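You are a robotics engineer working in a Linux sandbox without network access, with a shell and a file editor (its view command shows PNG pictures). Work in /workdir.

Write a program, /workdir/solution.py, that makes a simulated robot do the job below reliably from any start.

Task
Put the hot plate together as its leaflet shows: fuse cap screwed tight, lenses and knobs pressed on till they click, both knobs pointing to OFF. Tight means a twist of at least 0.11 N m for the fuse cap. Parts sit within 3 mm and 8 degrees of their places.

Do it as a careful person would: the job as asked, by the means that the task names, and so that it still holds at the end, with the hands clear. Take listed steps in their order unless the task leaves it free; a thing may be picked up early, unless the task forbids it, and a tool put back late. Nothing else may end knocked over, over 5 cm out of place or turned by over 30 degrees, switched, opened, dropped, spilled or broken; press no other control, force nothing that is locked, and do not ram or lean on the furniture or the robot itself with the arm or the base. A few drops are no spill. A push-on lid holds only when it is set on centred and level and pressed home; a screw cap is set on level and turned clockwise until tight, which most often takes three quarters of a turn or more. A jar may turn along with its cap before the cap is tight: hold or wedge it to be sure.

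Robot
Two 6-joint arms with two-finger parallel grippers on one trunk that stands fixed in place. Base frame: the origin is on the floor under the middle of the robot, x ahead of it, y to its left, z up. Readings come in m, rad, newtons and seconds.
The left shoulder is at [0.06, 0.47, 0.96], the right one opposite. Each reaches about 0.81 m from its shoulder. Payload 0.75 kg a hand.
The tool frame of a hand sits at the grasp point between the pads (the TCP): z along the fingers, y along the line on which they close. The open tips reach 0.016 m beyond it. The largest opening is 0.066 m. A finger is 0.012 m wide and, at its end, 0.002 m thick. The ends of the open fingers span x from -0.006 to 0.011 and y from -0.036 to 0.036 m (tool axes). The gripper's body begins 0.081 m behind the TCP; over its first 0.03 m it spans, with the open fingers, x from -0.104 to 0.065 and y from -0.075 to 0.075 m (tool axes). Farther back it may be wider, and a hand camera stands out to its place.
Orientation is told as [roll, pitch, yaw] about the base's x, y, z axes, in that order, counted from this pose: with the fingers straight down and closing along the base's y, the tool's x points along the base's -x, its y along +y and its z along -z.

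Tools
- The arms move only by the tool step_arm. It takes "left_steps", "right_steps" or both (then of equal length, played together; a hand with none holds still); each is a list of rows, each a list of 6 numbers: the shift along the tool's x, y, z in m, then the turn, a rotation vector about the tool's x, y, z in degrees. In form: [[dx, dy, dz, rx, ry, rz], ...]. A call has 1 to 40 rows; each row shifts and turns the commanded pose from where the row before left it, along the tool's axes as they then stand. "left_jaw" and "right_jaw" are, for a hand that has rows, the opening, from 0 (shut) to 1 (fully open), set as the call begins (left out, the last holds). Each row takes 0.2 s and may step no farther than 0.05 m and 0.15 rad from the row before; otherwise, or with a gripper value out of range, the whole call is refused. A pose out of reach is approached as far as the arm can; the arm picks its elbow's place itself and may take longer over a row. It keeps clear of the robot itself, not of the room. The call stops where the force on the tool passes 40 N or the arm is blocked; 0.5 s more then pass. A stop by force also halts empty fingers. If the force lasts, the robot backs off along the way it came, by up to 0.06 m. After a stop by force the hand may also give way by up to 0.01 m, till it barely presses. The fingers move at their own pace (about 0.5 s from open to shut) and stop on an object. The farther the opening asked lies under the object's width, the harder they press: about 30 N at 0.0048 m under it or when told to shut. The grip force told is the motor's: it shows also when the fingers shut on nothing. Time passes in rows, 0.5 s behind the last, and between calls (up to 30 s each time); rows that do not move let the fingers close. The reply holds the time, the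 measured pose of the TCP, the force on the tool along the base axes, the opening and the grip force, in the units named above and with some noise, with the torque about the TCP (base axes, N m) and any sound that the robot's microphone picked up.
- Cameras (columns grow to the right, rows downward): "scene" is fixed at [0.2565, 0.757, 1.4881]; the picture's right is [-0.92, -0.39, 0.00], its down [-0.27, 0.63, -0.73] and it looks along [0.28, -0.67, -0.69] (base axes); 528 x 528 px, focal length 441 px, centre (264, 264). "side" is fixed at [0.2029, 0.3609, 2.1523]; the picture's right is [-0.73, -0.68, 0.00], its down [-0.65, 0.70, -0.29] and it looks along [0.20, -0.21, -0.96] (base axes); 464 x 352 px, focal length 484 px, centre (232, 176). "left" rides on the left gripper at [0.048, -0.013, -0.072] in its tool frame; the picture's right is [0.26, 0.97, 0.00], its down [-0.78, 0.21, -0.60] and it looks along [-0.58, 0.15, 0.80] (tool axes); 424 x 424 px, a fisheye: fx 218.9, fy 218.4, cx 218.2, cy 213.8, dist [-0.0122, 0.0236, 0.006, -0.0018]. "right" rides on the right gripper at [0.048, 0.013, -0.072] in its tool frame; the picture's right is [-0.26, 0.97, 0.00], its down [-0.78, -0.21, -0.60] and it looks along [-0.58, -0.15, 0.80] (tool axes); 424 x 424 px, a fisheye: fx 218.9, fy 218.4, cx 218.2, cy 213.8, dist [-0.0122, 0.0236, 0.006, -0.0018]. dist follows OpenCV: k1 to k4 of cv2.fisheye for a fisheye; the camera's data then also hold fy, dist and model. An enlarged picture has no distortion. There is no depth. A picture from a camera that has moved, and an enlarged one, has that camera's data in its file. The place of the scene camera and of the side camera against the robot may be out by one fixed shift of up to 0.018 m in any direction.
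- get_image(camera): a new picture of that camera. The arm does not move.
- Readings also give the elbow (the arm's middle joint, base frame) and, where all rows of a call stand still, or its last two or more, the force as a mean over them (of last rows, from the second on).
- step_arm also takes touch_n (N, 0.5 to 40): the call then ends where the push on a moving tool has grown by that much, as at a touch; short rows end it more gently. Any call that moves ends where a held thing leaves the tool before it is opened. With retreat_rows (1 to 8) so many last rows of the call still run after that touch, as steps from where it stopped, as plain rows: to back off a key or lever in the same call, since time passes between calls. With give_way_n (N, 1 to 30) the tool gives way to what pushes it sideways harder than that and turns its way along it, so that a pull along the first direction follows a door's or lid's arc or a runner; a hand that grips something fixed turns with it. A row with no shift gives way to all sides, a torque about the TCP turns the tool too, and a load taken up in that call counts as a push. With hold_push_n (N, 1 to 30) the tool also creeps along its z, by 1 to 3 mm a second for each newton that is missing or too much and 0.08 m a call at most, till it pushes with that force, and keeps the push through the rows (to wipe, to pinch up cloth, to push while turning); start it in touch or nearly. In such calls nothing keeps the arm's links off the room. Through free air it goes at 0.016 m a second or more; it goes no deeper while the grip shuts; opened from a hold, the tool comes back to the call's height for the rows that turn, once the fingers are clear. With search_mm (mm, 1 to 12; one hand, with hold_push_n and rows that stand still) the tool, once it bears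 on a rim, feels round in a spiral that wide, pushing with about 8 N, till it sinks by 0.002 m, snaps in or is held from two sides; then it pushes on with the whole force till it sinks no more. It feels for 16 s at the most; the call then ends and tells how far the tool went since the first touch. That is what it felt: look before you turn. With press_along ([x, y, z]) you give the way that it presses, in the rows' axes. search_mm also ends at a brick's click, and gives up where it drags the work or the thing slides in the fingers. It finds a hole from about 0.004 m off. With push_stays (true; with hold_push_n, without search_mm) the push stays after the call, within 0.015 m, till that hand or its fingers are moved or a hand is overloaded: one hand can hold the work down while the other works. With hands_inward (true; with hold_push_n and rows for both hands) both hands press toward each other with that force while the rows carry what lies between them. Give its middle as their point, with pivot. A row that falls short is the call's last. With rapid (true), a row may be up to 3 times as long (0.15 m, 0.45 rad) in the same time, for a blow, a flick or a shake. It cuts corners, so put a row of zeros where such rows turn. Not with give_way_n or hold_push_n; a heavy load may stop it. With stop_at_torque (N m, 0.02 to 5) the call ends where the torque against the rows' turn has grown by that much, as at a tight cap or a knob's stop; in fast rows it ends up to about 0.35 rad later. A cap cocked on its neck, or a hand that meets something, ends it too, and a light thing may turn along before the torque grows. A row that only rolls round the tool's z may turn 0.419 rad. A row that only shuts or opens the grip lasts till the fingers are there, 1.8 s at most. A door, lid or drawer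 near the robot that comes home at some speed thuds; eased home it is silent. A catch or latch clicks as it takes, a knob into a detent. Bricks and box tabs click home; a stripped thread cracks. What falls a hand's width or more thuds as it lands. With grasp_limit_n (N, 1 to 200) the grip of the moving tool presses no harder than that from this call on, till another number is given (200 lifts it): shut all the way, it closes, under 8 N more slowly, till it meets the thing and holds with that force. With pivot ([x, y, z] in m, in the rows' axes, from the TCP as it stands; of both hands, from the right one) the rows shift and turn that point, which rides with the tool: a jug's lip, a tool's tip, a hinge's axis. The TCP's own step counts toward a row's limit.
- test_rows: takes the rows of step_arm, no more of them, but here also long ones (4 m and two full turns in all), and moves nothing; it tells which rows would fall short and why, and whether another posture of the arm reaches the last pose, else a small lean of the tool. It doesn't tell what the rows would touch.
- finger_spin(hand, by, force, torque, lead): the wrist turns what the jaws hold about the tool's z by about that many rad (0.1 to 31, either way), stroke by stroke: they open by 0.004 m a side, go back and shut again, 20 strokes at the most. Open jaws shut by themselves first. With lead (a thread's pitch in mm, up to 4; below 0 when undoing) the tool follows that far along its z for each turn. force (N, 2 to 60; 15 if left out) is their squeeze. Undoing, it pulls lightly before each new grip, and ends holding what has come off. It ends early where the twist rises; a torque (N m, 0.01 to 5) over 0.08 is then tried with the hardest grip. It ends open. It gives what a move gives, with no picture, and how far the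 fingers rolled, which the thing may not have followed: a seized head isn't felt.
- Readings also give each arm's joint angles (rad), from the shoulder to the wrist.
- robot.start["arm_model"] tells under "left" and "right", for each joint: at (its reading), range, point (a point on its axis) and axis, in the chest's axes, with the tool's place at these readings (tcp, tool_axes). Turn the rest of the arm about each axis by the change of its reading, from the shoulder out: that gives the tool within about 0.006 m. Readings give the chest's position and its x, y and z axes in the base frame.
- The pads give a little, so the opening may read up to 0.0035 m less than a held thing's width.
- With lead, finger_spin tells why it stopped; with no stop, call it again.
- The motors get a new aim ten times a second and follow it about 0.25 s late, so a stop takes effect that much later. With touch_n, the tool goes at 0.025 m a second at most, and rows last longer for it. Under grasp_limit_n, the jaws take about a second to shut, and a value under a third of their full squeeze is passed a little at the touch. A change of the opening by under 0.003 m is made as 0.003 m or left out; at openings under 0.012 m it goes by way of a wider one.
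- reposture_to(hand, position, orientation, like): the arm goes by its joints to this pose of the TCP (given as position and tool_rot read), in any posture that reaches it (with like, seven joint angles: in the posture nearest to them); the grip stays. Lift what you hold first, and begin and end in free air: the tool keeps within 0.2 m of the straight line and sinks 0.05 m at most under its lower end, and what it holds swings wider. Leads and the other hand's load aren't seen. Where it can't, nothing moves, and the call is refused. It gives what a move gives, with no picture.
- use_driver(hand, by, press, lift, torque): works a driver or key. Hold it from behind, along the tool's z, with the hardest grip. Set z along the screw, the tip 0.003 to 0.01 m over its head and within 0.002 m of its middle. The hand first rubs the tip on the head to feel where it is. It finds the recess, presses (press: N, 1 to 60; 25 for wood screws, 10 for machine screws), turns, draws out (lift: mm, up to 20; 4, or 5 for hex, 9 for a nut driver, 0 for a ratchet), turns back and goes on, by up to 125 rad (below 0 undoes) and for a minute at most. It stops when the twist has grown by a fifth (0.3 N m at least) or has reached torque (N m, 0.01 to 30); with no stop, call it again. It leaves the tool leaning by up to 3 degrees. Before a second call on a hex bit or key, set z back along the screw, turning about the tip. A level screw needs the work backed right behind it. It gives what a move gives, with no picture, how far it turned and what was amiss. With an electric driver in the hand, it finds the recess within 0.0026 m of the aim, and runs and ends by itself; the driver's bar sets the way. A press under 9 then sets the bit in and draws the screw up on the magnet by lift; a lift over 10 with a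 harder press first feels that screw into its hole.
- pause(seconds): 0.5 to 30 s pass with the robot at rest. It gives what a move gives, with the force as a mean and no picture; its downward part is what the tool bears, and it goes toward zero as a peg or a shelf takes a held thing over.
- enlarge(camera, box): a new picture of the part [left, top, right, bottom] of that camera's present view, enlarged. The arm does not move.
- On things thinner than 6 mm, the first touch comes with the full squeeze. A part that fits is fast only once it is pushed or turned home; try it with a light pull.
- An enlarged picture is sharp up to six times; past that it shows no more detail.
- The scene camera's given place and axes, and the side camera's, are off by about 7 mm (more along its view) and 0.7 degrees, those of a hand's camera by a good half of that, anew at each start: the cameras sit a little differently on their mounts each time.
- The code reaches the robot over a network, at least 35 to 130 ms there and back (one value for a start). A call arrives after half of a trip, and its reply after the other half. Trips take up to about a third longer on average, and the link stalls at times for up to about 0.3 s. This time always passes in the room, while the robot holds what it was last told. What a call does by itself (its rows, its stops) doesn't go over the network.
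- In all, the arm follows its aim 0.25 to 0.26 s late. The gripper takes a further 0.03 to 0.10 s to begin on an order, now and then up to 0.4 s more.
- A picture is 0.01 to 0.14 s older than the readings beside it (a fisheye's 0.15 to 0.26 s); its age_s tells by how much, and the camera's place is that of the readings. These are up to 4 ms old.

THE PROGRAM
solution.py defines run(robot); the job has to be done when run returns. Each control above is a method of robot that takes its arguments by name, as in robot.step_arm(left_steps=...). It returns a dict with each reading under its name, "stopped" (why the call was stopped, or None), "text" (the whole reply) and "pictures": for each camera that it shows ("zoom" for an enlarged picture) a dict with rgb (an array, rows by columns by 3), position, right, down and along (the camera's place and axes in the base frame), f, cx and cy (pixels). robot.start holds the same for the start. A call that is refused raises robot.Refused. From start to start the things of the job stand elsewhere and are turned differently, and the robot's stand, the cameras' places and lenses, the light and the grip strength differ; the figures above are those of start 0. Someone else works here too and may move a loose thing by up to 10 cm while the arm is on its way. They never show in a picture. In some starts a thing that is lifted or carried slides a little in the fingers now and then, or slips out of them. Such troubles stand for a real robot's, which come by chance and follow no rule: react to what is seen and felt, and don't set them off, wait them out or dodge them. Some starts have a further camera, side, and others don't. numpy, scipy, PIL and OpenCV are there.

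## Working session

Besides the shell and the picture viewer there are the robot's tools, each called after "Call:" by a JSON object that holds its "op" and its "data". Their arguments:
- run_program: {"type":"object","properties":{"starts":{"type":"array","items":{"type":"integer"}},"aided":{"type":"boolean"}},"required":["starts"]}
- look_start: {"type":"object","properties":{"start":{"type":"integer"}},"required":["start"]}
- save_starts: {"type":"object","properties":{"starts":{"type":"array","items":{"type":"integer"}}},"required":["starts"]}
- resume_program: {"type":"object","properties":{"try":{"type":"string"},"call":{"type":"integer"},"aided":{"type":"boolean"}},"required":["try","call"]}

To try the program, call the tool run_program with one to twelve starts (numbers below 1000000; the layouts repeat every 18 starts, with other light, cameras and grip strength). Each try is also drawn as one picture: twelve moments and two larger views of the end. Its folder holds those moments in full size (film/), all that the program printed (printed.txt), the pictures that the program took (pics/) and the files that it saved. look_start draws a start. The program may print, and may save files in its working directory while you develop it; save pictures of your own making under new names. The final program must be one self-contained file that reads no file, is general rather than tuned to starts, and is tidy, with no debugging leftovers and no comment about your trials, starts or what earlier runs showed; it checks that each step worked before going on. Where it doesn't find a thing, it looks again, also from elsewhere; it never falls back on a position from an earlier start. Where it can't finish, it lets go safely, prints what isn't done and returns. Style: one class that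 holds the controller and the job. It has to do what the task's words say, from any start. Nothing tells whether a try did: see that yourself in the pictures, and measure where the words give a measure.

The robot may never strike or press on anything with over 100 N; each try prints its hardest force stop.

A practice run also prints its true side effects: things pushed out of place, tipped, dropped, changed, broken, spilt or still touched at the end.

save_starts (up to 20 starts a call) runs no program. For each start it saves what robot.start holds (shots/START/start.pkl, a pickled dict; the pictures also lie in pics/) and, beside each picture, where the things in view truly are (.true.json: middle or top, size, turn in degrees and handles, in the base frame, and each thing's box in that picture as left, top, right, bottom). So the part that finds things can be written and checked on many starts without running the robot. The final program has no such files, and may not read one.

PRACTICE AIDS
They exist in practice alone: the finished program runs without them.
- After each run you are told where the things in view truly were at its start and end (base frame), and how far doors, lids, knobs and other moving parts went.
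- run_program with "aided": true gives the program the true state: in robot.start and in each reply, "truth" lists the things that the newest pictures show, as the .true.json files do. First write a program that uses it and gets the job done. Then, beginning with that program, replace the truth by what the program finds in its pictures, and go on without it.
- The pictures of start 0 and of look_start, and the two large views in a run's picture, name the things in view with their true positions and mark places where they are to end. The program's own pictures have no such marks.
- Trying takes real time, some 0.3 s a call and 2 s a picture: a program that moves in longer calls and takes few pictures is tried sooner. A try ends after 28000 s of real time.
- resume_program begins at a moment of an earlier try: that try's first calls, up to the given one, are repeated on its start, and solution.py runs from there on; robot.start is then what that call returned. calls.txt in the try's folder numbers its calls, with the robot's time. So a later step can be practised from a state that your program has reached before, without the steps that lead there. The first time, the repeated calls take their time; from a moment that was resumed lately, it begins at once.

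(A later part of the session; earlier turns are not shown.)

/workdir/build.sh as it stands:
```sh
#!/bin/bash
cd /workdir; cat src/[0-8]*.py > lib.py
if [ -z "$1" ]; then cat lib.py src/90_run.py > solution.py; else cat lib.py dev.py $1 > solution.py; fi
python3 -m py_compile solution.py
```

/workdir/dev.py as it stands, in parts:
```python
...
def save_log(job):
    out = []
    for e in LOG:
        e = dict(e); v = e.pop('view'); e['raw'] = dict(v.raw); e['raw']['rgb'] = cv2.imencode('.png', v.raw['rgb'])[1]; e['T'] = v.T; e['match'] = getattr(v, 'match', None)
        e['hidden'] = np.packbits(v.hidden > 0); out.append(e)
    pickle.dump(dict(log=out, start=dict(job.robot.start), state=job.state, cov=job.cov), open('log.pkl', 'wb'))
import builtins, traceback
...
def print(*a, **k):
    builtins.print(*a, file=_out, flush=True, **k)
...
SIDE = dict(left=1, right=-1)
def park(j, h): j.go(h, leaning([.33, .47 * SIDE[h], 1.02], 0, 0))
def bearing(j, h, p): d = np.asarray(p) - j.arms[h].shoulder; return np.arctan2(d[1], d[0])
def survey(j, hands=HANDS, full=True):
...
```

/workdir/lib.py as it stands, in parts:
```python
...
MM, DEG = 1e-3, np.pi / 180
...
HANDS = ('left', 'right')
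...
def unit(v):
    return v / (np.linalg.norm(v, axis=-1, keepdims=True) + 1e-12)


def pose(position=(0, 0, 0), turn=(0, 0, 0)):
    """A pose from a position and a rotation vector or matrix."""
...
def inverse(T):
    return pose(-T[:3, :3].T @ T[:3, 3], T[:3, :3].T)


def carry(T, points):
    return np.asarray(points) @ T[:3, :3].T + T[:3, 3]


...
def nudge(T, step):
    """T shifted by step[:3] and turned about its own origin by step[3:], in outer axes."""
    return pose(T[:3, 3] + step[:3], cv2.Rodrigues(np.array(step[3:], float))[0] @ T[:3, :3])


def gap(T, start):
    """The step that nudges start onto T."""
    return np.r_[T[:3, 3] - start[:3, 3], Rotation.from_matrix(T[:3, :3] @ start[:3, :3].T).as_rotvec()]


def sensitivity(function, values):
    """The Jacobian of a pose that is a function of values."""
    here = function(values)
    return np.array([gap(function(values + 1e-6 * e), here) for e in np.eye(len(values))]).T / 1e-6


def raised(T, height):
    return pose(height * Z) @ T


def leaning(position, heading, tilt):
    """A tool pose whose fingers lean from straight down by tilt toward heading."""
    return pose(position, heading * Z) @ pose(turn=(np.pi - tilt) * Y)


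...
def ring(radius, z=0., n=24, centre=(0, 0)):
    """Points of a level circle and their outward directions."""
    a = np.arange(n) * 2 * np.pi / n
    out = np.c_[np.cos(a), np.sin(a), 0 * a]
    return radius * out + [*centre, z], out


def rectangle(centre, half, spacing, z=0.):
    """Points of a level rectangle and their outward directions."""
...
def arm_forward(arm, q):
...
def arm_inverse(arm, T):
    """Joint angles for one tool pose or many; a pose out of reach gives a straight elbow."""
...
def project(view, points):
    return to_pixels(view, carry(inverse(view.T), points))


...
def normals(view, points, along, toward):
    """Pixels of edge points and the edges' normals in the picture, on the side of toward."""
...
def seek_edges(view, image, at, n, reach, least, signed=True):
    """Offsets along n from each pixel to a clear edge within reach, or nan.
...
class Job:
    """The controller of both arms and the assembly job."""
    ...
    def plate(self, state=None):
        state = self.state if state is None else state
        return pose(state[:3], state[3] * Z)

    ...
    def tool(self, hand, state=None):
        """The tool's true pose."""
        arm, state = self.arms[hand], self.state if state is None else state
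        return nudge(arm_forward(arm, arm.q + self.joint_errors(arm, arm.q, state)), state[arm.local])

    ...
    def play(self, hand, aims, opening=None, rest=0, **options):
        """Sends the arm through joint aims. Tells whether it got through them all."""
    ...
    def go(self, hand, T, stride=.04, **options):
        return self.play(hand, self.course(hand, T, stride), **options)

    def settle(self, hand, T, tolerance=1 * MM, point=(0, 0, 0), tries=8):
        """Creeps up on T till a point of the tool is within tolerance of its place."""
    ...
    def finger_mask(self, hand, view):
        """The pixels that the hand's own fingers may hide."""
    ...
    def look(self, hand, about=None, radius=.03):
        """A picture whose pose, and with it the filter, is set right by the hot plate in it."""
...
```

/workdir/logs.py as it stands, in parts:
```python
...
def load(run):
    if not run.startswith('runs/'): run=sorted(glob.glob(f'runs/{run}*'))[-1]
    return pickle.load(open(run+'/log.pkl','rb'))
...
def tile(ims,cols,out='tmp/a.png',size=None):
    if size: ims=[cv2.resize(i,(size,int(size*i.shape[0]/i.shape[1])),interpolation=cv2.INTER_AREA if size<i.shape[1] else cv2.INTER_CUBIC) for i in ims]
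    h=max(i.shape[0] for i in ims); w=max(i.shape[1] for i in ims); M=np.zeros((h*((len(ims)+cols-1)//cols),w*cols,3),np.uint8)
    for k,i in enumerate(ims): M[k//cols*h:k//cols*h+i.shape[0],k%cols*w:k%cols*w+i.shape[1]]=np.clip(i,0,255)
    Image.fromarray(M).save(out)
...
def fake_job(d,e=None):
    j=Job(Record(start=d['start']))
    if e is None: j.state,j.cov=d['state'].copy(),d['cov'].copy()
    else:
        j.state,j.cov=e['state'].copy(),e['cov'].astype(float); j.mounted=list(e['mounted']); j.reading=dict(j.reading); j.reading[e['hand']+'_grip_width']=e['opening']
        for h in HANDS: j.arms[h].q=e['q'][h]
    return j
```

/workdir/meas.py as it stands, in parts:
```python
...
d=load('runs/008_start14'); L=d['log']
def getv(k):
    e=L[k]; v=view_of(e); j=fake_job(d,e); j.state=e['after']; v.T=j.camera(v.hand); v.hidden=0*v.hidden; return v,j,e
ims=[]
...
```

View /workdir/tmp/a.png

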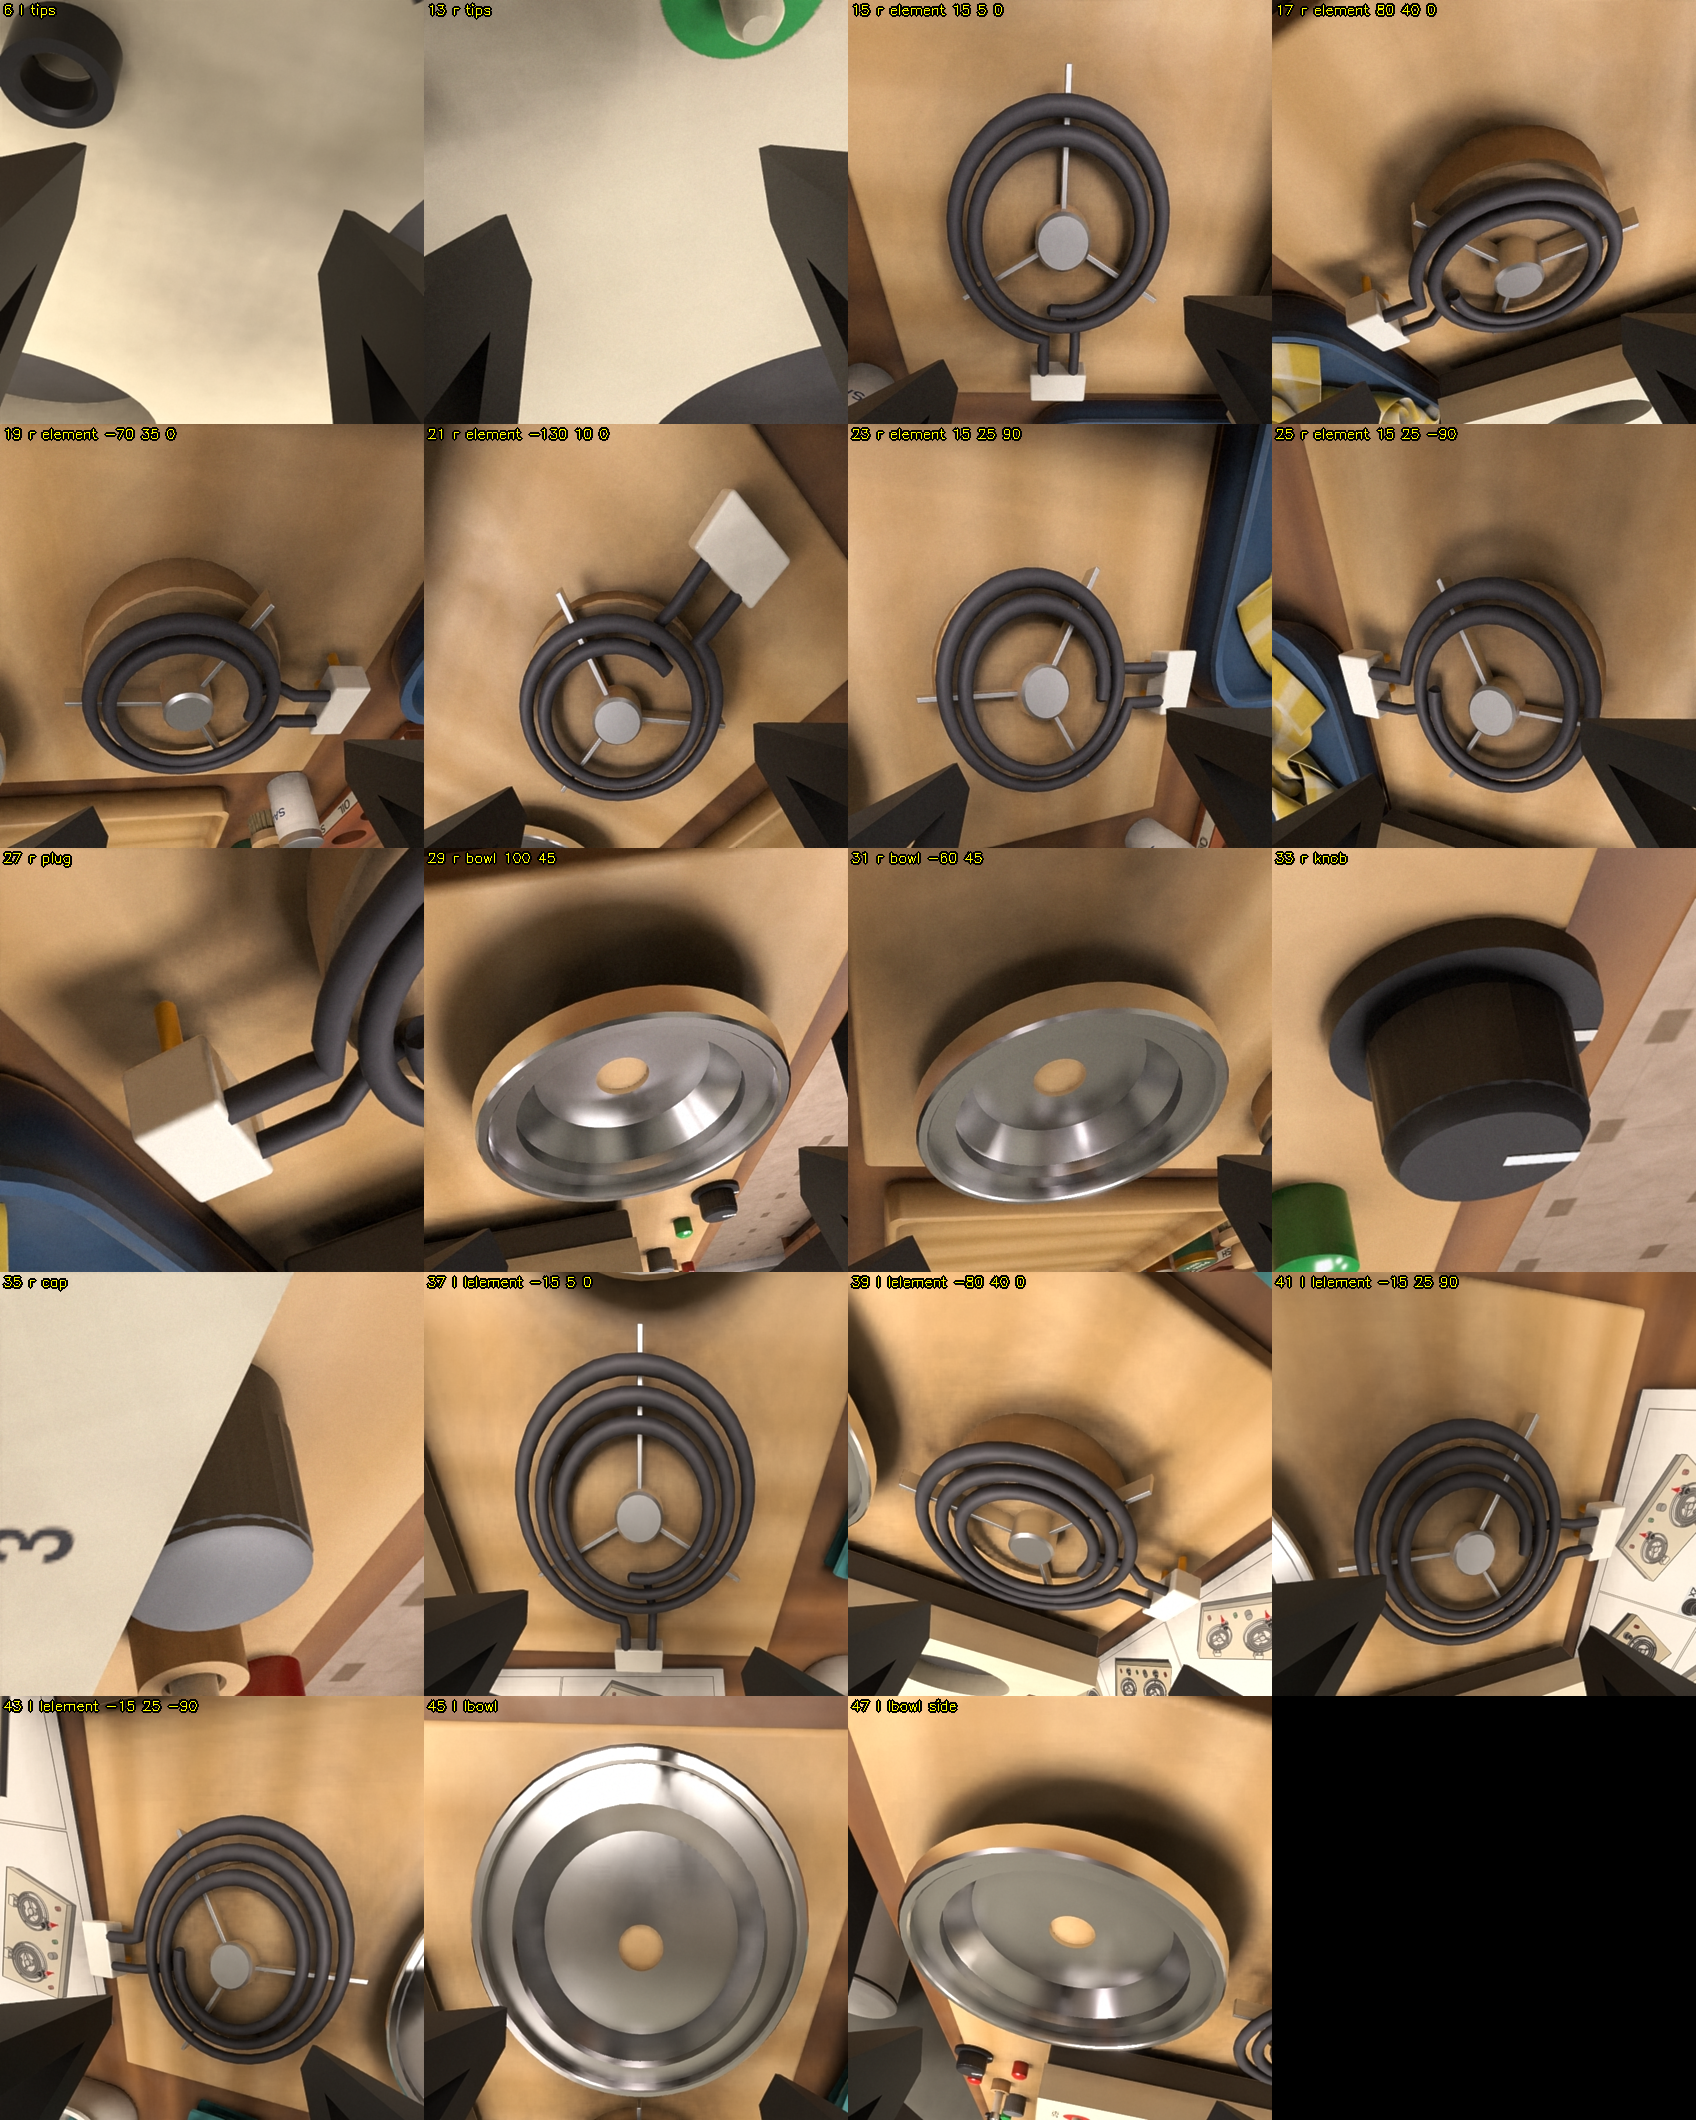

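```bash
cd /workdir; cat > meas3.py <<'E'
import meas
from meas import *
meas.d=load('runs/009_start9'); meas.L=meas.d['log']
def V(k):
    v,j,e=getv(k); v.hidden=j.finger_mask(v.hand,v); v.T=inverse(j.plate())@v.T; v.T[2,3]+=.06; return v
def multi(ks,mod,x,names,reaches=(10,8,6,4,3,2,2),w=.05):
    vs=[V(k) for k in ks]; n0=len(x); x=np.r_[x,np.zeros(3*len(vs))]; x0=x.copy(); T0=[v.T.copy() for v in vs]
    def setv(x):
        for i,v in enumerate(vs): v.T=nudge(T0[i],np.r_[x[n0+3*i:n0+3*i+3]*MM,0,0,0])
    for reach in reaches:
        obs=[]; setv(x)
        for v in vs:
            P,A,N,vis=mod(x,v.T[:3,3]); at,n=normals(v,P,A,N); f=seek_edges(v,v.rgb,at,n,reach,5,False); obs.append((at+np.nan_to_num(f)[:,None]*n,n,np.isfinite(f)&vis))
        def res(x):
            setv(x); return np.concatenate([np.sum((project(v,mod(x,v.T[:3,3])[0])-m)*n,1)[ok] for v,(m,n,ok) in zip(vs,obs)]+[(x-x0)[:n0]*w,x[n0:]*3])
        r=least_squares(res,x,loss='cauchy',f_scale=max(.5,reach/4),max_nfev=10); x=r.x
    print({a:round(b,2) for a,b in zip(names.split(),x)},np.median(abs(r.fun)).round(2),x[n0:].round(1)); setv(x)
    for v in vs:
        im=(255*(v.raw['rgb']/255.)**.7).astype(np.uint8); P,A,N,vis=mod(x,v.T[:3,3])
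        for u in project(v,P[vis]): cv2.circle(im,tuple(np.round(u*16).astype(int)),12,(0,255,255),-1,shift=4)
        ims.append(im)
    return x
def element(turns):
  def mod(x,eye):
    cx,cy,r0,p,rho,zc,rh,zh,px0,px1,py,pz,pz0,Rs,zs,zs0=x[:16]; c=np.array([cx,cy,0]); eye=eye/MM-c; out=[]
    a=np.linspace(.1,turns*2*np.pi-.5,40*turns); o=np.c_[np.cos(a),np.sin(a),0*a]; C=o*(r0+p*a/2/np.pi)[:,None]+zc*Z; t=np.cross(Z,o); s=unit(np.cross(t,eye-C))
    open_=abs(np.sum(s*o,1))*p>2*rho+.5
    for sg in(1,-1): out.append((C+sg*rho*s,t,sg*s,open_))
    P,o=ring(rh,zh,24); out.append((P,np.cross(o,Z),o,np.ones(24,bool)))
    P,o=rectangle(((px0+px1)/2*MM,0),((px1-px0)/2*MM,py*MM),1e9,0) if 0 else (None,None)
    for k in np.linspace(.15,.85,6):
        for sg in(1,-1):
            out.append(([[px0+k*(px1-px0),sg*py,pz]],[X],[sg*Y],[True])); out.append(([[px0 if sg<0 else px1,(2*k-1)*py,pz]],[Y],[sg*X],[True]))
            out.append(([[px0+k*(px1-px0),sg*py,pz0]],[X],[sg*Y],[sg*eye[1]>40]))
    for an in (60,180,300):
        u=np.array([np.cos(an*DEG),np.sin(an*DEG),0]); w=np.cross(Z,u); side=np.sign(w@eye)
        for r in (15,19,23,Rs-6,Rs-4,Rs-2):
            out.append(([r*u+zs*Z-side*w],[u],[w],[True])); out.append(([r*u+zs0*Z+side*w],[u],[w],[abs(w@eye)>60]))
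        for k in (.3,.5,.7): out.append(([Rs*u+(zs0+k*(zs-zs0))*Z+side*w],[Z],[u],[abs(w@eye)>60]))
    P,A,N,vis=[np.concatenate(c) for c in zip(*out)]; return (P+c)*MM,A,N,vis
  return mod
N='cx cy r0 p rho zc rh zh px0 px1 py pz pz0 Rs zs zs0'
multi((15,17,19,21,23,25),element(2),np.array([30,-315,31,11,3.7,26,10.5,34,74,93,17,32,14,60,22,15.]),N)
multi((37,39,41,43),element(3),np.array([24,315,33,11,3.7,26,10.5,34,86,105,17,32,14,72,22,15.]),N)
tile(ims,5,size=380)
E
python3 meas3.py
```

```text
{'cx': np.float64(30.39), 'cy': np.float64(-314.6), 'r0': np.float64(34.01), 'p': np.float64(8.96), 'rho': np.float64(3.43), 'zc': np.float64(31.85), 'rh': np.float64(11.47), 'zh': np.float64(35.37), 'px0': np.float64(72.56), 'px1': np.float64(92.32), 'py': np.float64(16.8), 'pz': np.float64(34.82), 'pz0': np.float64(19.84), 'Rs': np.float64(58.84), 'zs': np.float64(26.4), 'zs0': np.float64(18.86)} 0.18 [ 0.2 -0.   0.3 -0.  -0.   0.9  0.9  0.  -0.7 -0.8  0.1 -0.9  0.  -0.2  0.  -0.1  0.7 -0.1]
{'cx': np.float64(26.07), 'cy': np.float64(314.72), 'r0': np.float64(34.59), 'p': np.float64(10.23), 'rho': np.float64(2.08), 'zc': np.float64(26.26), 'rh': np.float64(8.09), 'zh': np.float64(38.28), 'px0': np.float64(90.26), 'px1': np.float64(110.3), 'py': np.float64(17.04), 'pz': np.float64(33.4), 'pz0': np.float64(18.35), 'Rs': np.float64(71.21), 'zs': np.float64(25.65), 'zs0': np.float64(16.73)} 0.67 [ 1.3 -0.1  0.   1.2 -0.   0.   0.   0.2 -0.1 -0.1  0.   1.8]
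```

View /workdir/tmp/a.png

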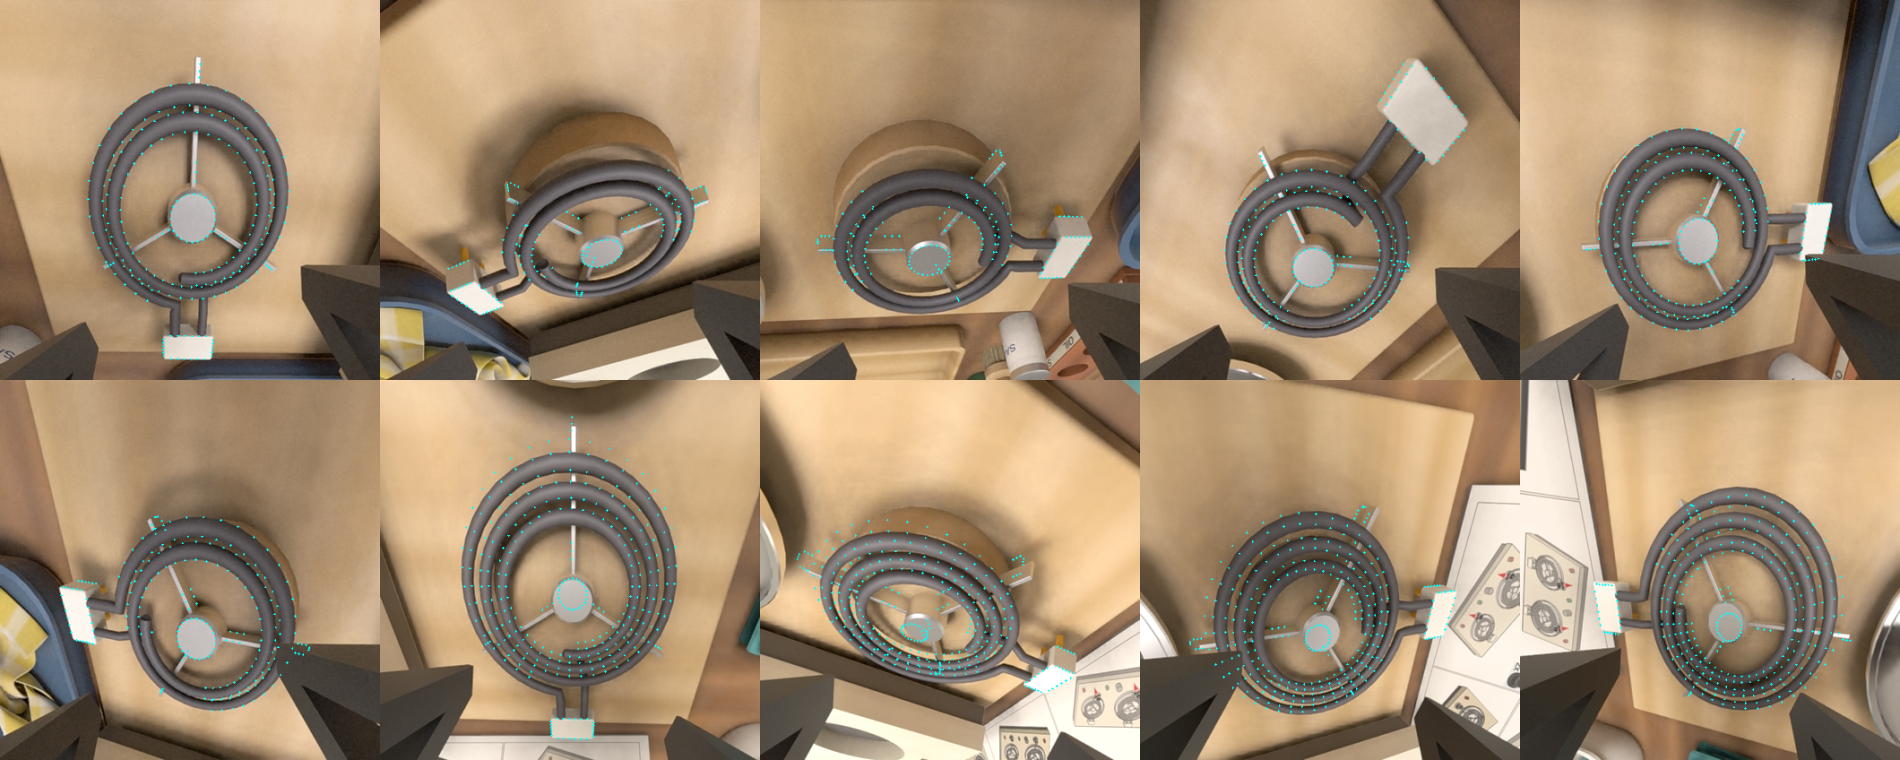

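```bash
cd /workdir; sed -i '/^multi((/d;/^tile(/d' meas3.py; sed -i 's/{a:round(b,2) for a,b in zip(names.split(),x)}/" ".join(f"{a}={b:.2f}" for a,b in zip(names.split(),x))/' meas3.py; cat > meas4.py <<'E'
from meas3 import *
multi((37,39,41,43),element(3),np.array([24.5,315,34,9,3.45,31.5,11.5,35,84.5,104.5,17,34.5,19.5,71,26,18.5]),N,(5,4,3,2,2))
def bowl(x,eye):
    c=np.array([x[0],x[1],0]); e=unit((eye/MM-c)*[1,1,0]); out=[]; steep=(eye[2]/MM-20)/np.linalg.norm((eye/MM-c)[:2])
    for r,z,vis in ((x[2],x[3],lambda d:(d>-.3)|(steep>1.5)),(x[2],x[4],lambda d:(d>.4)&(steep<1)),(x[5],x[6],lambda d:d<2),(x[7],x[8],lambda d:(d<0)|(steep>1)),(x[9],x[8],lambda d:d<2),(x[10],x[11],lambda d:d<2),(x[12],x[6],lambda d:d<-.3)):
        P,o=ring(r,z,48); out.append((P,np.cross(o,Z),o,vis(o@e)))
    P,A,N,vis=[np.concatenate(c) for c in zip(*out)]; return (P+c)*MM,A,N,vis
NB='cx cy R ztop zbot r1 zsh r0 z0 rh rin zin rw'
multi((29,31),bowl,np.array([379-512+1.2,-282-55+.5,64.5,31,20,49.7,22,39.2,2,12,62.5,32,62]),NB,(4,3,2,2))
multi((45,47),bowl,np.array([380-512+1.2,315,76.5,31,20,61.7,22,51.2,2,12,74.5,32,74]),NB,(4,3,2,2))
meas.fit(33,-.06,[(12,22,(0,351),1),(14,19.5,(-70,70)),(17.5,0,(-70,70),1),(17.5,4,(-70,70)),(14,4,(-70,70))],np.array([1493-1272,1155-848])*380/424)
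tile(ims,5,size=380)
E
python3 meas4.py
```

```text
cx=24.93 cy=314.61 r0=35.61 p=7.81 rho=3.19 zc=31.02 rh=11.20 zh=35.44 px0=85.52 px1=110.15 py=17.03 pz=33.23 pz0=18.14 Rs=71.05 zs=25.36 zs0=17.08 0.69 [ 0.  -0.2 -0.  -0.4  0.   0.  -0.9 -0.  -0.5  0.2  0.1  0.1]
cx=-131.41 cy=-336.09 R=65.34 ztop=31.75 zbot=20.54 r1=49.67 zsh=23.78 r0=39.27 z0=2.11 rh=11.95 rin=62.23 zin=31.88 rw=60.93 0.22 [-0.  -0.   0.   1.1  0.  -0.6]
cx=-131.60 cy=315.30 R=77.06 ztop=32.95 zbot=21.69 r1=61.44 zsh=24.92 r0=50.99 z0=3.47 rh=11.94 rin=73.93 zin=33.03 rw=72.84 0.13 [ 0.1 -0.  -0.  -0.4  0.   0.8]
knob [-204.109 -179.594] [[12.62, 22.0], [13.93, 18.68], [19.31, -0.0], [19.12, 3.86], [10.74, 0.09]] 0.28
```

View /workdir/tmp/a.png

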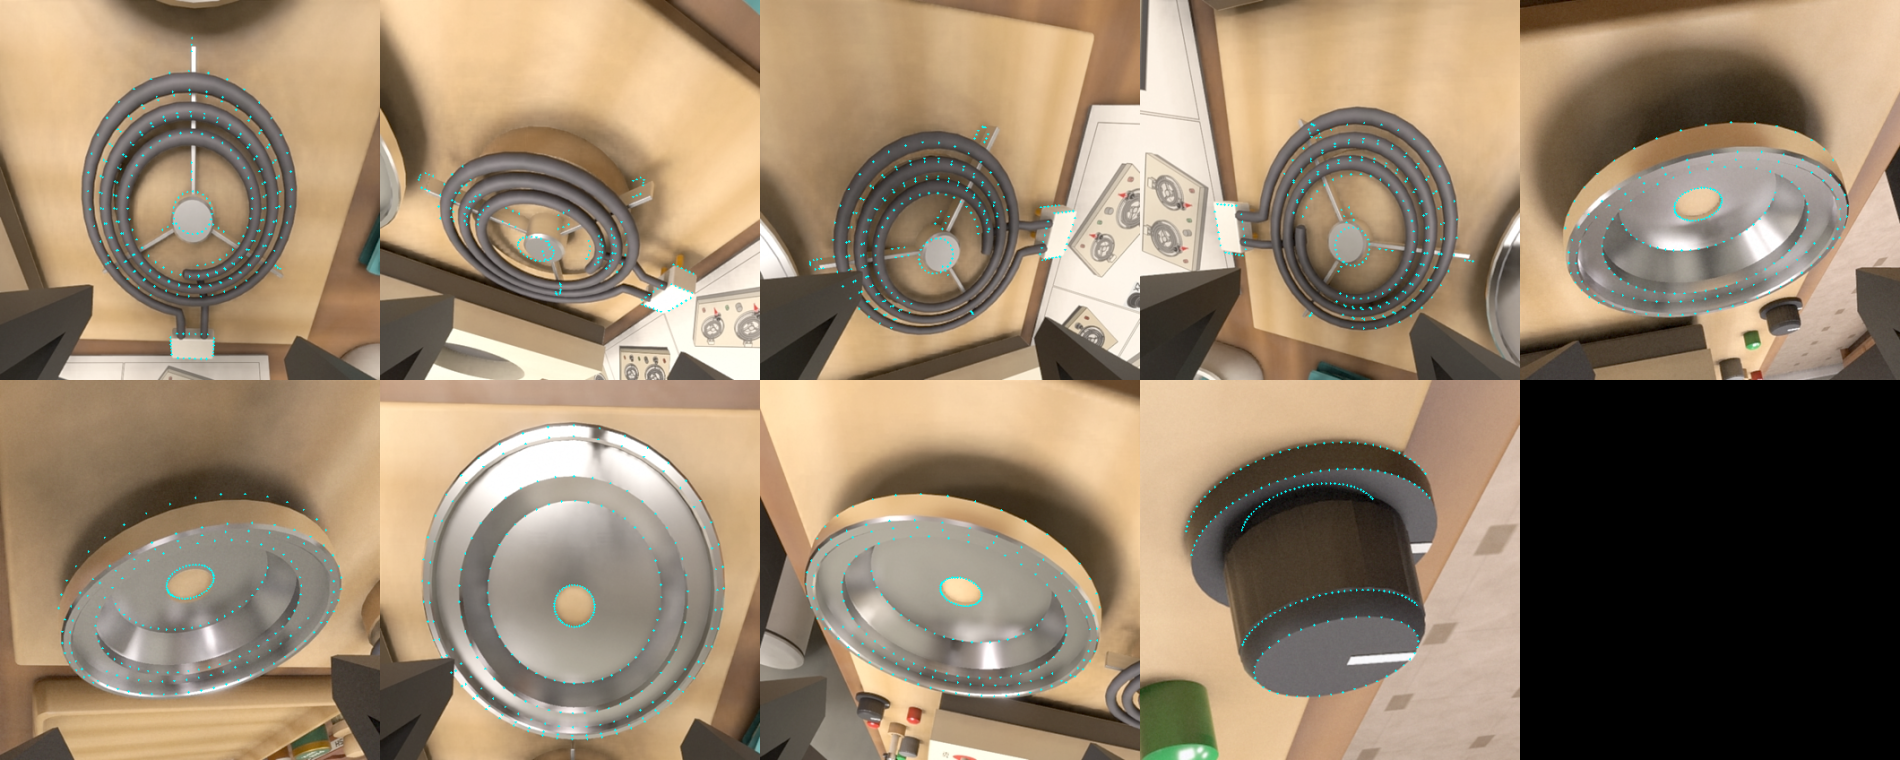

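```bash
cd /workdir
python3 - <<'E'
from meas3 import *
multi((37,39,41,43),element(3),np.array([30.4,315,34,10,3.45,31.5,11.5,35,84.5,104.5,17,34.5,19.5,71,26,18.5]),N,(6,5,4,3,2,2))
E
cat >> dev.py <<'E'
CALLS = []
def _calls():
    ot = Job.take_reading
    def take_reading(self, reply):
        ot(self, reply)
        CALLS.append(dict(tag=getattr(self, 'tag', ''), reply={k: v for k, v in reply.items() if k not in ('pictures', 'truth')}, **{h: (a.aim.copy(), a.q.copy()) for h, a in self.arms.items()}))
    Job.take_reading = take_reading
_calls()
E
sed -i "s/pickle.dump(dict(log=out, /pickle.dump(dict(log=out, calls=CALLS, /" dev.py
cat > e5.py <<'E'
def body(j):
    rng=np.random.default_rng(1)
    for h in HANDS:
        s=SIDE[h]; a=j.arms[h]
        for o in HANDS: park(j,o)
        for k in range(10):
            j.tag='go'+h; T=leaning([rng.uniform(.35,.55),s*rng.uniform(.05,.35),rng.uniform(.93,1.0)],-s*rng.uniform(0,50)*DEG,rng.uniform(12,25)*DEG)
            j.go(h,T,rest=3); print(gap(T,j.tool(h))*1e3)
            for n in range(4):
                j.tag='small'+h; j.play(h,[a.aim+rng.normal(0,.015,6)],rest=3)
    print(j.reading['text'])
E
./build.sh e5.py
```

```text
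cx=29.66 cy=314.84 r0=34.17 p=9.97 rho=3.45 zc=31.28 rh=11.54 zh=34.89 px0=84.81 px1=104.85 py=16.83 pz=34.01 pz0=18.63 Rs=70.96 zs=27.54 zs0=18.16 0.16 [ 0.   0.   0.  -0.4  0.   0.4 -0.8 -0.3 -0.5  0.4  2.  -0. ]
```

Call:
{"op": "run_program", "data": {"starts": [9,2]}}

```text
start 9: the program ran to its end; ended at 165 s after 104 calls; force stops 0; side effects: none; picture: runs/010_start9/film.png
truly, at the start (base frame, m): large chrome bowl middle [0.38, 0.37, 0.768], turned -90.0 degrees; large heating element middle [0.558, 0.37, 0.77], turned -90.0 degrees; small chrome bowl middle [0.379, -0.282, 0.768], turned 120.0 degrees; small heating element middle [0.558, -0.26, 0.77], turned -90.0 degrees; cartridge fuse middle [0.327, 0.075, 0.776], turned -90.0 degrees; control knob middle [0.304, 0.155, 0.763], turned -80.0 degrees; control knob middle [0.307, -0.126, 0.763], turned 87.0 degrees; red lamp lens middle [0.3, 0.099, 0.76], turned -77.0 degrees; red lamp lens middle [0.351, 0.15, 0.76], turned 171.0 degrees; green lamp lens middle [0.327, -0.07, 0.76], turned -90.0 degrees; fuse cap middle [0.343, 0.019, 0.764], turned 32.0 degrees; hot plate middle [0.512, 0.055, 0.788], turned -90.0 degrees; hot plate parts board middle [0.475, 0.055, 0.755], turned -90.0 degrees; hot plate leaflet middle [0.777, 0.237, 0.873], turned -88.0 degrees
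truly, at the end (base frame, m): large chrome bowl middle [0.38, 0.37, 0.768], turned -90.0 degrees; large heating element middle [0.558, 0.37, 0.77], turned -90.0 degrees; small chrome bowl middle [0.379, -0.282, 0.768], turned 120.0 degrees; small heating element middle [0.558, -0.26, 0.77], turned -90.0 degrees; cartridge fuse middle [0.327, 0.075, 0.776], turned -90.0 degrees; control knob middle [0.304, 0.155, 0.763], turned -80.0 degrees; control knob middle [0.307, -0.126, 0.763], turned 87.0 degrees; red lamp lens middle [0.3, 0.099, 0.76], turned -77.0 degrees; red lamp lens middle [0.351, 0.15, 0.76], turned 171.0 degrees; green lamp lens middle [0.327, -0.07, 0.76], turned -90.0 degrees; fuse cap middle [0.343, 0.019, 0.764], turned 32.0 degrees; hot plate middle [0.512, 0.055, 0.788], turned -90.0 degrees; hot plate parts board middle [0.475, 0.055, 0.755], turned -90.0 degrees; folded teal t-shirt middle [0.485, 0.585, 0.771], turned -89.0 degrees; folded teal t-shirt middle [0.495, 0.589, 0.75], turned -91.0 degrees; yellow towel middle [0.767, -0.121, 0.766], its own corners [[0.714, -0.011, 0.778], [0.736, -0.074, 0.745], [0.72, -0.201, 0.768], [0.876, -0.096, 0.778]], 22% lying open

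start 2: the program ran to its end; ended at 161 s after 104 calls; force stops 0; side effects: none; picture: runs/010_start2/film.png
truly, at the start (base frame, m): large chrome bowl middle [0.48, 0.27, 0.768], turned -90.0 degrees; large heating element middle [0.658, 0.27, 0.77], turned -90.0 degrees; small chrome bowl middle [0.48, -0.36, 0.768], turned -90.0 degrees; small heating element middle [0.658, -0.36, 0.77], turned -90.0 degrees; cartridge fuse middle [0.427, -0.025, 0.776], turned -90.0 degrees; control knob middle [0.429, 0.15, 0.763], turned -65.0 degrees; control knob middle [0.602, -0.452, 0.763], turned 18.0 degrees; red lamp lens middle [0.417, 0.019, 0.76], turned 162.0 degrees; red lamp lens middle [0.438, -0.142, 0.76], turned 179.0 degrees; green lamp lens middle [0.385, -0.029, 0.748], turned -139.0 degrees; fuse cap middle [0.42, 0.099, 0.764], turned 4.0 degrees; hot plate middle [0.612, -0.045, 0.788], turned -90.0 degrees; hot plate parts board middle [0.575, -0.045, 0.755], turned -90.0 degrees
truly, at the end (base frame, m): large chrome bowl middle [0.48, 0.27, 0.768], turned -90.0 degrees; large heating element middle [0.658, 0.27, 0.77], turned -90.0 degrees; small chrome bowl middle [0.48, -0.36, 0.768], turned -90.0 degrees; small heating element middle [0.658, -0.36, 0.77], turned -90.0 degrees; cartridge fuse middle [0.427, -0.025, 0.776], turned -90.0 degrees; control knob middle [0.429, 0.15, 0.763], turned -65.0 degrees; control knob middle [0.602, -0.452, 0.763], turned 18.0 degrees; red lamp lens middle [0.417, 0.019, 0.76], turned 162.0 degrees; red lamp lens middle [0.438, -0.142, 0.76], turned 179.0 degrees; green lamp lens middle [0.385, -0.029, 0.748], turned -139.0 degrees; fuse cap middle [0.42, 0.099, 0.764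], turned 4.0 degrees; hot plate parts board middle [0.575, -0.045, 0.755], turned -90.0 degrees; hot plate middle [0.612, -0.045, 0.788], turned -90.0 degrees; folded teal t-shirt middle [0.585, 0.485, 0.771], turned -89.0 degrees; folded teal t-shirt middle [0.595, 0.489, 0.75], turned -91.0 degrees
```

```bash
cd /workdir; tail -32 runs/010_start9/out.txt | cut -c1-200; cat > k.py <<'E'
from logs import *
for r in sys.argv[1:]:
  d=load(r); j=fake_job(d)
  for h in HANDS:
    a=j.arms[h]; D=[];Tq=[];Q=[]
    for c in d['calls']:
        if not c['tag'].endswith(h): continue
        aim,q=c[h]; R=c['reply']; J=sensitivity(lambda q:arm_forward(a,q),q)
        Tq.append(J.T@np.r_[R.get(h+'_mean force',R[h+'_contact_force']),R[h+'_torque']]); D.append(aim-q); Q.append(q)
    D,Tq,Q=map(np.array,(D,Tq,Q)); print(r,h,'mean lag',D.mean(0)*1e3,'std',D.std(0)*1e3)
    for k in range(6):
        p=np.polyfit(D[:,k],Tq[:,k],1); print('  ',k,p,'corr',np.corrcoef(D[:,k],Tq[:,k])[0,1].round(2),'tq std',Tq[:,k].std().round(3))
E
python3 k.py runs/010_start9 runs/010_start2
```

```text
[ 2.832 -3.146  1.593  8.51  -2.848 -3.598]
[ 1.187 -0.77   0.465  0.939 12.287 -5.344]
[-0.186 -0.025  1.406  2.375 -2.094 -1.819]
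[  1.603   2.92    0.647 -11.893   1.747   3.313]
[-2.058 -0.039 -5.601 -5.104 17.673 -6.066]
[ 0.916  1.278  0.556  5.002 -0.249  5.118]
[  2.596   0.502   3.692  -4.303 -21.775  -2.595]
[-0.248 -0.335  1.962 -1.54   3.611  0.444]
[-0.435  0.13  -4.102 -2.826 14.55   0.885]
[ 2.529 -0.045  1.295  4.088  6.254  2.812]
clock: 165.1
left_position: [0.3254, 0.4665, 1.0217]
left_tool_rot: [-0.014, -0.023, -0.002]
left_contact_force: [0.2, -0.3, -0.4]
left_mean force: [0.42, 0.05, 0.08]
left_torque: [0.03, 0.02, -0.02]
left_grip_width: 0.066
left_finger_force: 0.1
left_joint angles: [0.002, -0.314, 0.0, 2.028, 0.016, 1.407, -0.003]
left_elbow: [0.0239, 0.47, 1.2639]
right_position: [0.3738, -0.0791, 0.9296]
right_tool_rot: [-0.037, -0.241, 0.147]
right_contact_force: [-4.3, -8.0, 0.8]
right_mean force: [-5.25, -8.34, -0.46]
right_torque: [-0.2, 0.21, -0.06]
right_grip_width: 0.066
right_finger_force: 0.0
right_joint angles: [0.974, 0.449, 0.0, 1.395, -0.218, 1.168, 0.904]
right_elbow: [0.163, -0.3181, 1.2041]
right joints allow a turn about the tool's z of: [2.094, -3.84]
chest position: [0.0, 0.0001, 0.9599]
chest axes: [[1.0, 0.0, 0.0], [0.0, 1.0, 0.0], [0.0, 0.0, 1.0]]
runs/010_start9 left mean lag [ 1.736 -8.978  1.754 -3.575 -2.32   2.092] std [ 3.156 10.997  6.322  5.585  4.679  5.636]
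   0 [-31.127   0.021] corr -0.37 tq std 0.265
   1 [-26.082   0.316] corr -0.27 tq std 1.081
   2 [-263.14     0.353] corr -0.66 tq std 2.535
   3 [-9.797 -0.009] corr -0.42 tq std 0.132
   4 [-75.48   -0.447] corr -0.2 tq std 1.742
   5 [-0.269  0.006] corr -0.04 tq std 0.043
runs/010_start9 right mean lag [ 1.894  1.209 -5.869 -6.769  0.175  2.237] std [ 3.075 11.023  7.198  6.006  5.003  5.794]
   0 [-9.538  0.004] corr -0.11 tq std 0.26
   1 [-55.259   0.424] corr -0.54 tq std 1.131
   2 [-220.92    -0.964] corr -0.72 tq std 2.203
   3 [1.745 0.012] corr 0.08 tq std 0.135
   4 [-10.935   0.103] corr -0.04 tq std 1.424
   5 [ 0.064 -0.002] corr 0.01 tq std 0.042
runs/010_start2 left mean lag [ 2.199 -6.308 -2.159 -7.912 -1.037  2.772] std [ 2.921 11.263  7.227  5.111  5.646  4.425]
   0 [-39.167   0.04 ] corr -0.46 tq std 0.246
   1 [-27.11    0.387] corr -0.29 tq std 1.065
   2 [-137.411   -0.489] corr -0.42 tq std 2.383
   3 [-7.885 -0.036] corr -0.32 tq std 0.125
   4 [-68.659  -0.429] corr -0.23 tq std 1.696
   5 [1.403 0.01 ] corr 0.14 tq std 0.043
runs/010_start2 right mean lag [ 1.418 -1.651 -3.018  0.856 -0.129  0.646] std [2.651 9.076 6.608 5.648 3.461 4.698]
   0 [-30.548   0.042] corr -0.34 tq std 0.24
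   1 [-59.944   0.313] corr -0.49 tq std 1.106
   2 [-172.291   -0.227] corr -0.53 tq std 2.156
   3 [-1.545  0.006] corr -0.06 tq std 0.142
   4 [34.903  0.088] corr 0.09 tq std 1.394
   5 [-0.179  0.001] corr -0.02 tq std 0.047
```

```bash
cd /workdir; cat > e6.py <<'E'
def body(j):
    h='right'; survey(j,(h,)); a=j.arms[h]; P=j.plate()
    def tip(): return carry(inverse(j.plate())@j.tool(h),[.0094,0,.016])*1e3
    def rep(t):
        R=j.reading; print(t,'tip',tip().round(1),'lag',((a.aim-a.q)*1e3).round(1),'F',R.get(h+'_mean force',R[h+'_contact_force']),R[h+'_torque'],R['stopped'],R['clock'])
    def raw(rows,**k):
        T=arm_forward(a,a.aim)
        for r in rows: T=T@pose(r[:3],np.array(r[3:])*DEG)
        j.take_reading(j.robot.step_arm(**{h+'_steps':[list(map(float,r)) for r in rows]},**k)); a.aim=arm_inverse(a,T)
    def down(d): return list(arm_forward(a,a.aim)[:3,:3].T@(-d*Z))+[0,0,0]
    p=carry(P,[-.07,-.04,.026]); T=leaning(p,bearing(j,h,p),15*DEG)
    j.go(h,T,opening=0); j.settle(h,T); j.look(h); j.settle(h,T); rep('start'); j.tag='press'+h
    for k in range(14): raw([down(.004)]+[[0]*6]*2); rep(f'A{k}')
    for k in range(7): raw([down(-.008)]+[[0]*6]*2); rep(f'up{k}')
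    j.settle(h,T); rep('start')
    raw([down(.004)]*15,touch_n=5); rep('B'); print(j.reading['text'])
    raw([[0]*6]*3); rep('B rest')
    raw([down(-.01)]*4+[[0]*6]*2); rep('B up 40')
    a.aim=a.q.copy(); j.settle(h,raised(T,-.008)); rep('start')
    raw([[0]*6]*10,hold_push_n=20,press_along=down(1)[:3]); rep('C'); print(j.reading['text'])
    raw([[0]*6]*3); rep('C rest')
    raw([down(-.01)]*4+[[0]*6]*2); rep('C up 40')
    a.aim=a.q.copy(); j.settle(h,raised(T,-.008)); rep('start')
    raw([[0]*6]*3,hold_push_n=20,press_along=down(1)[:3],search_mm=3); rep('D'); print(j.reading['text'])
    raw([[0]*6]*3); rep('D rest')
    raw([down(-.01)]*4+[[0]*6]*2); rep('D up 40')
    j.look(h); print(j.plate(),P)
E
./build.sh e6.py
```

```text
(no output)
```

Call:
{"op": "run_program", "data": {"starts": [9], "aided": true}}

```text
start 9: the program ran to its end; ended at 92 s after 68 calls; force stops 0; side effects: none; picture: runs/011_start9/film.png
truly, at the start (base frame, m): large chrome bowl middle [0.38, 0.37, 0.768], turned -90.0 degrees; large heating element middle [0.558, 0.37, 0.77], turned -90.0 degrees; small chrome bowl middle [0.379, -0.282, 0.768], turned 120.0 degrees; small heating element middle [0.558, -0.26, 0.77], turned -90.0 degrees; cartridge fuse middle [0.327, 0.075, 0.776], turned -90.0 degrees; control knob middle [0.304, 0.155, 0.763], turned -80.0 degrees; control knob middle [0.307, -0.126, 0.763], turned 87.0 degrees; red lamp lens middle [0.3, 0.099, 0.76], turned -77.0 degrees; red lamp lens middle [0.351, 0.15, 0.76], turned 171.0 degrees; green lamp lens middle [0.327, -0.07, 0.76], turned -90.0 degrees; fuse cap middle [0.343, 0.019, 0.764], turned 32.0 degrees; hot plate middle [0.512, 0.055, 0.788], turned -90.0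 degrees; hot plate parts board middle [0.475, 0.055, 0.755], turned -90.0 degrees; hot plate leaflet middle [0.777, 0.237, 0.873], turned -88.0 degrees
truly, at the end (base frame, m): large chrome bowl middle [0.38, 0.37, 0.768], turned -90.0 degrees; large heating element middle [0.558, 0.37, 0.77], turned -90.0 degrees; small chrome bowl middle [0.379, -0.282, 0.768], turned 120.0 degrees; small heating element middle [0.558, -0.26, 0.77], turned -90.0 degrees; cartridge fuse middle [0.327, 0.075, 0.776], turned -90.0 degrees; control knob middle [0.304, 0.155, 0.763], turned -80.0 degrees; control knob middle [0.307, -0.126, 0.763], turned 87.0 degrees; red lamp lens middle [0.3, 0.099, 0.76], turned -77.0 degrees; red lamp lens middle [0.351, 0.15, 0.76], turned 171.0 degrees; green lamp lens middle [0.327, -0.07, 0.76], turned -90.0 degrees; fuse cap middle [0.343, 0.019, 0.764], turned 32.0 degrees; hot plate middle [0.512, 0.055, 0.788], turned -90.0 degrees; hot plate parts board middle [0.475, 0.055, 0.755], turned -90.0 degrees; folded teal t-shirt middle [0.485, 0.585, 0.771], turned -89.0 degrees; folded teal t-shirt middle [0.495, 0.589, 0.75], turned -91.0 degrees; yellow towel middle [0.767, -0.121, 0.766], its own corners [[0.714, -0.011, 0.778], [0.736, -0.074, 0.745], [0.72, -0.201, 0.768], [0.876, -0.096, 0.778]], 22% lying open
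```

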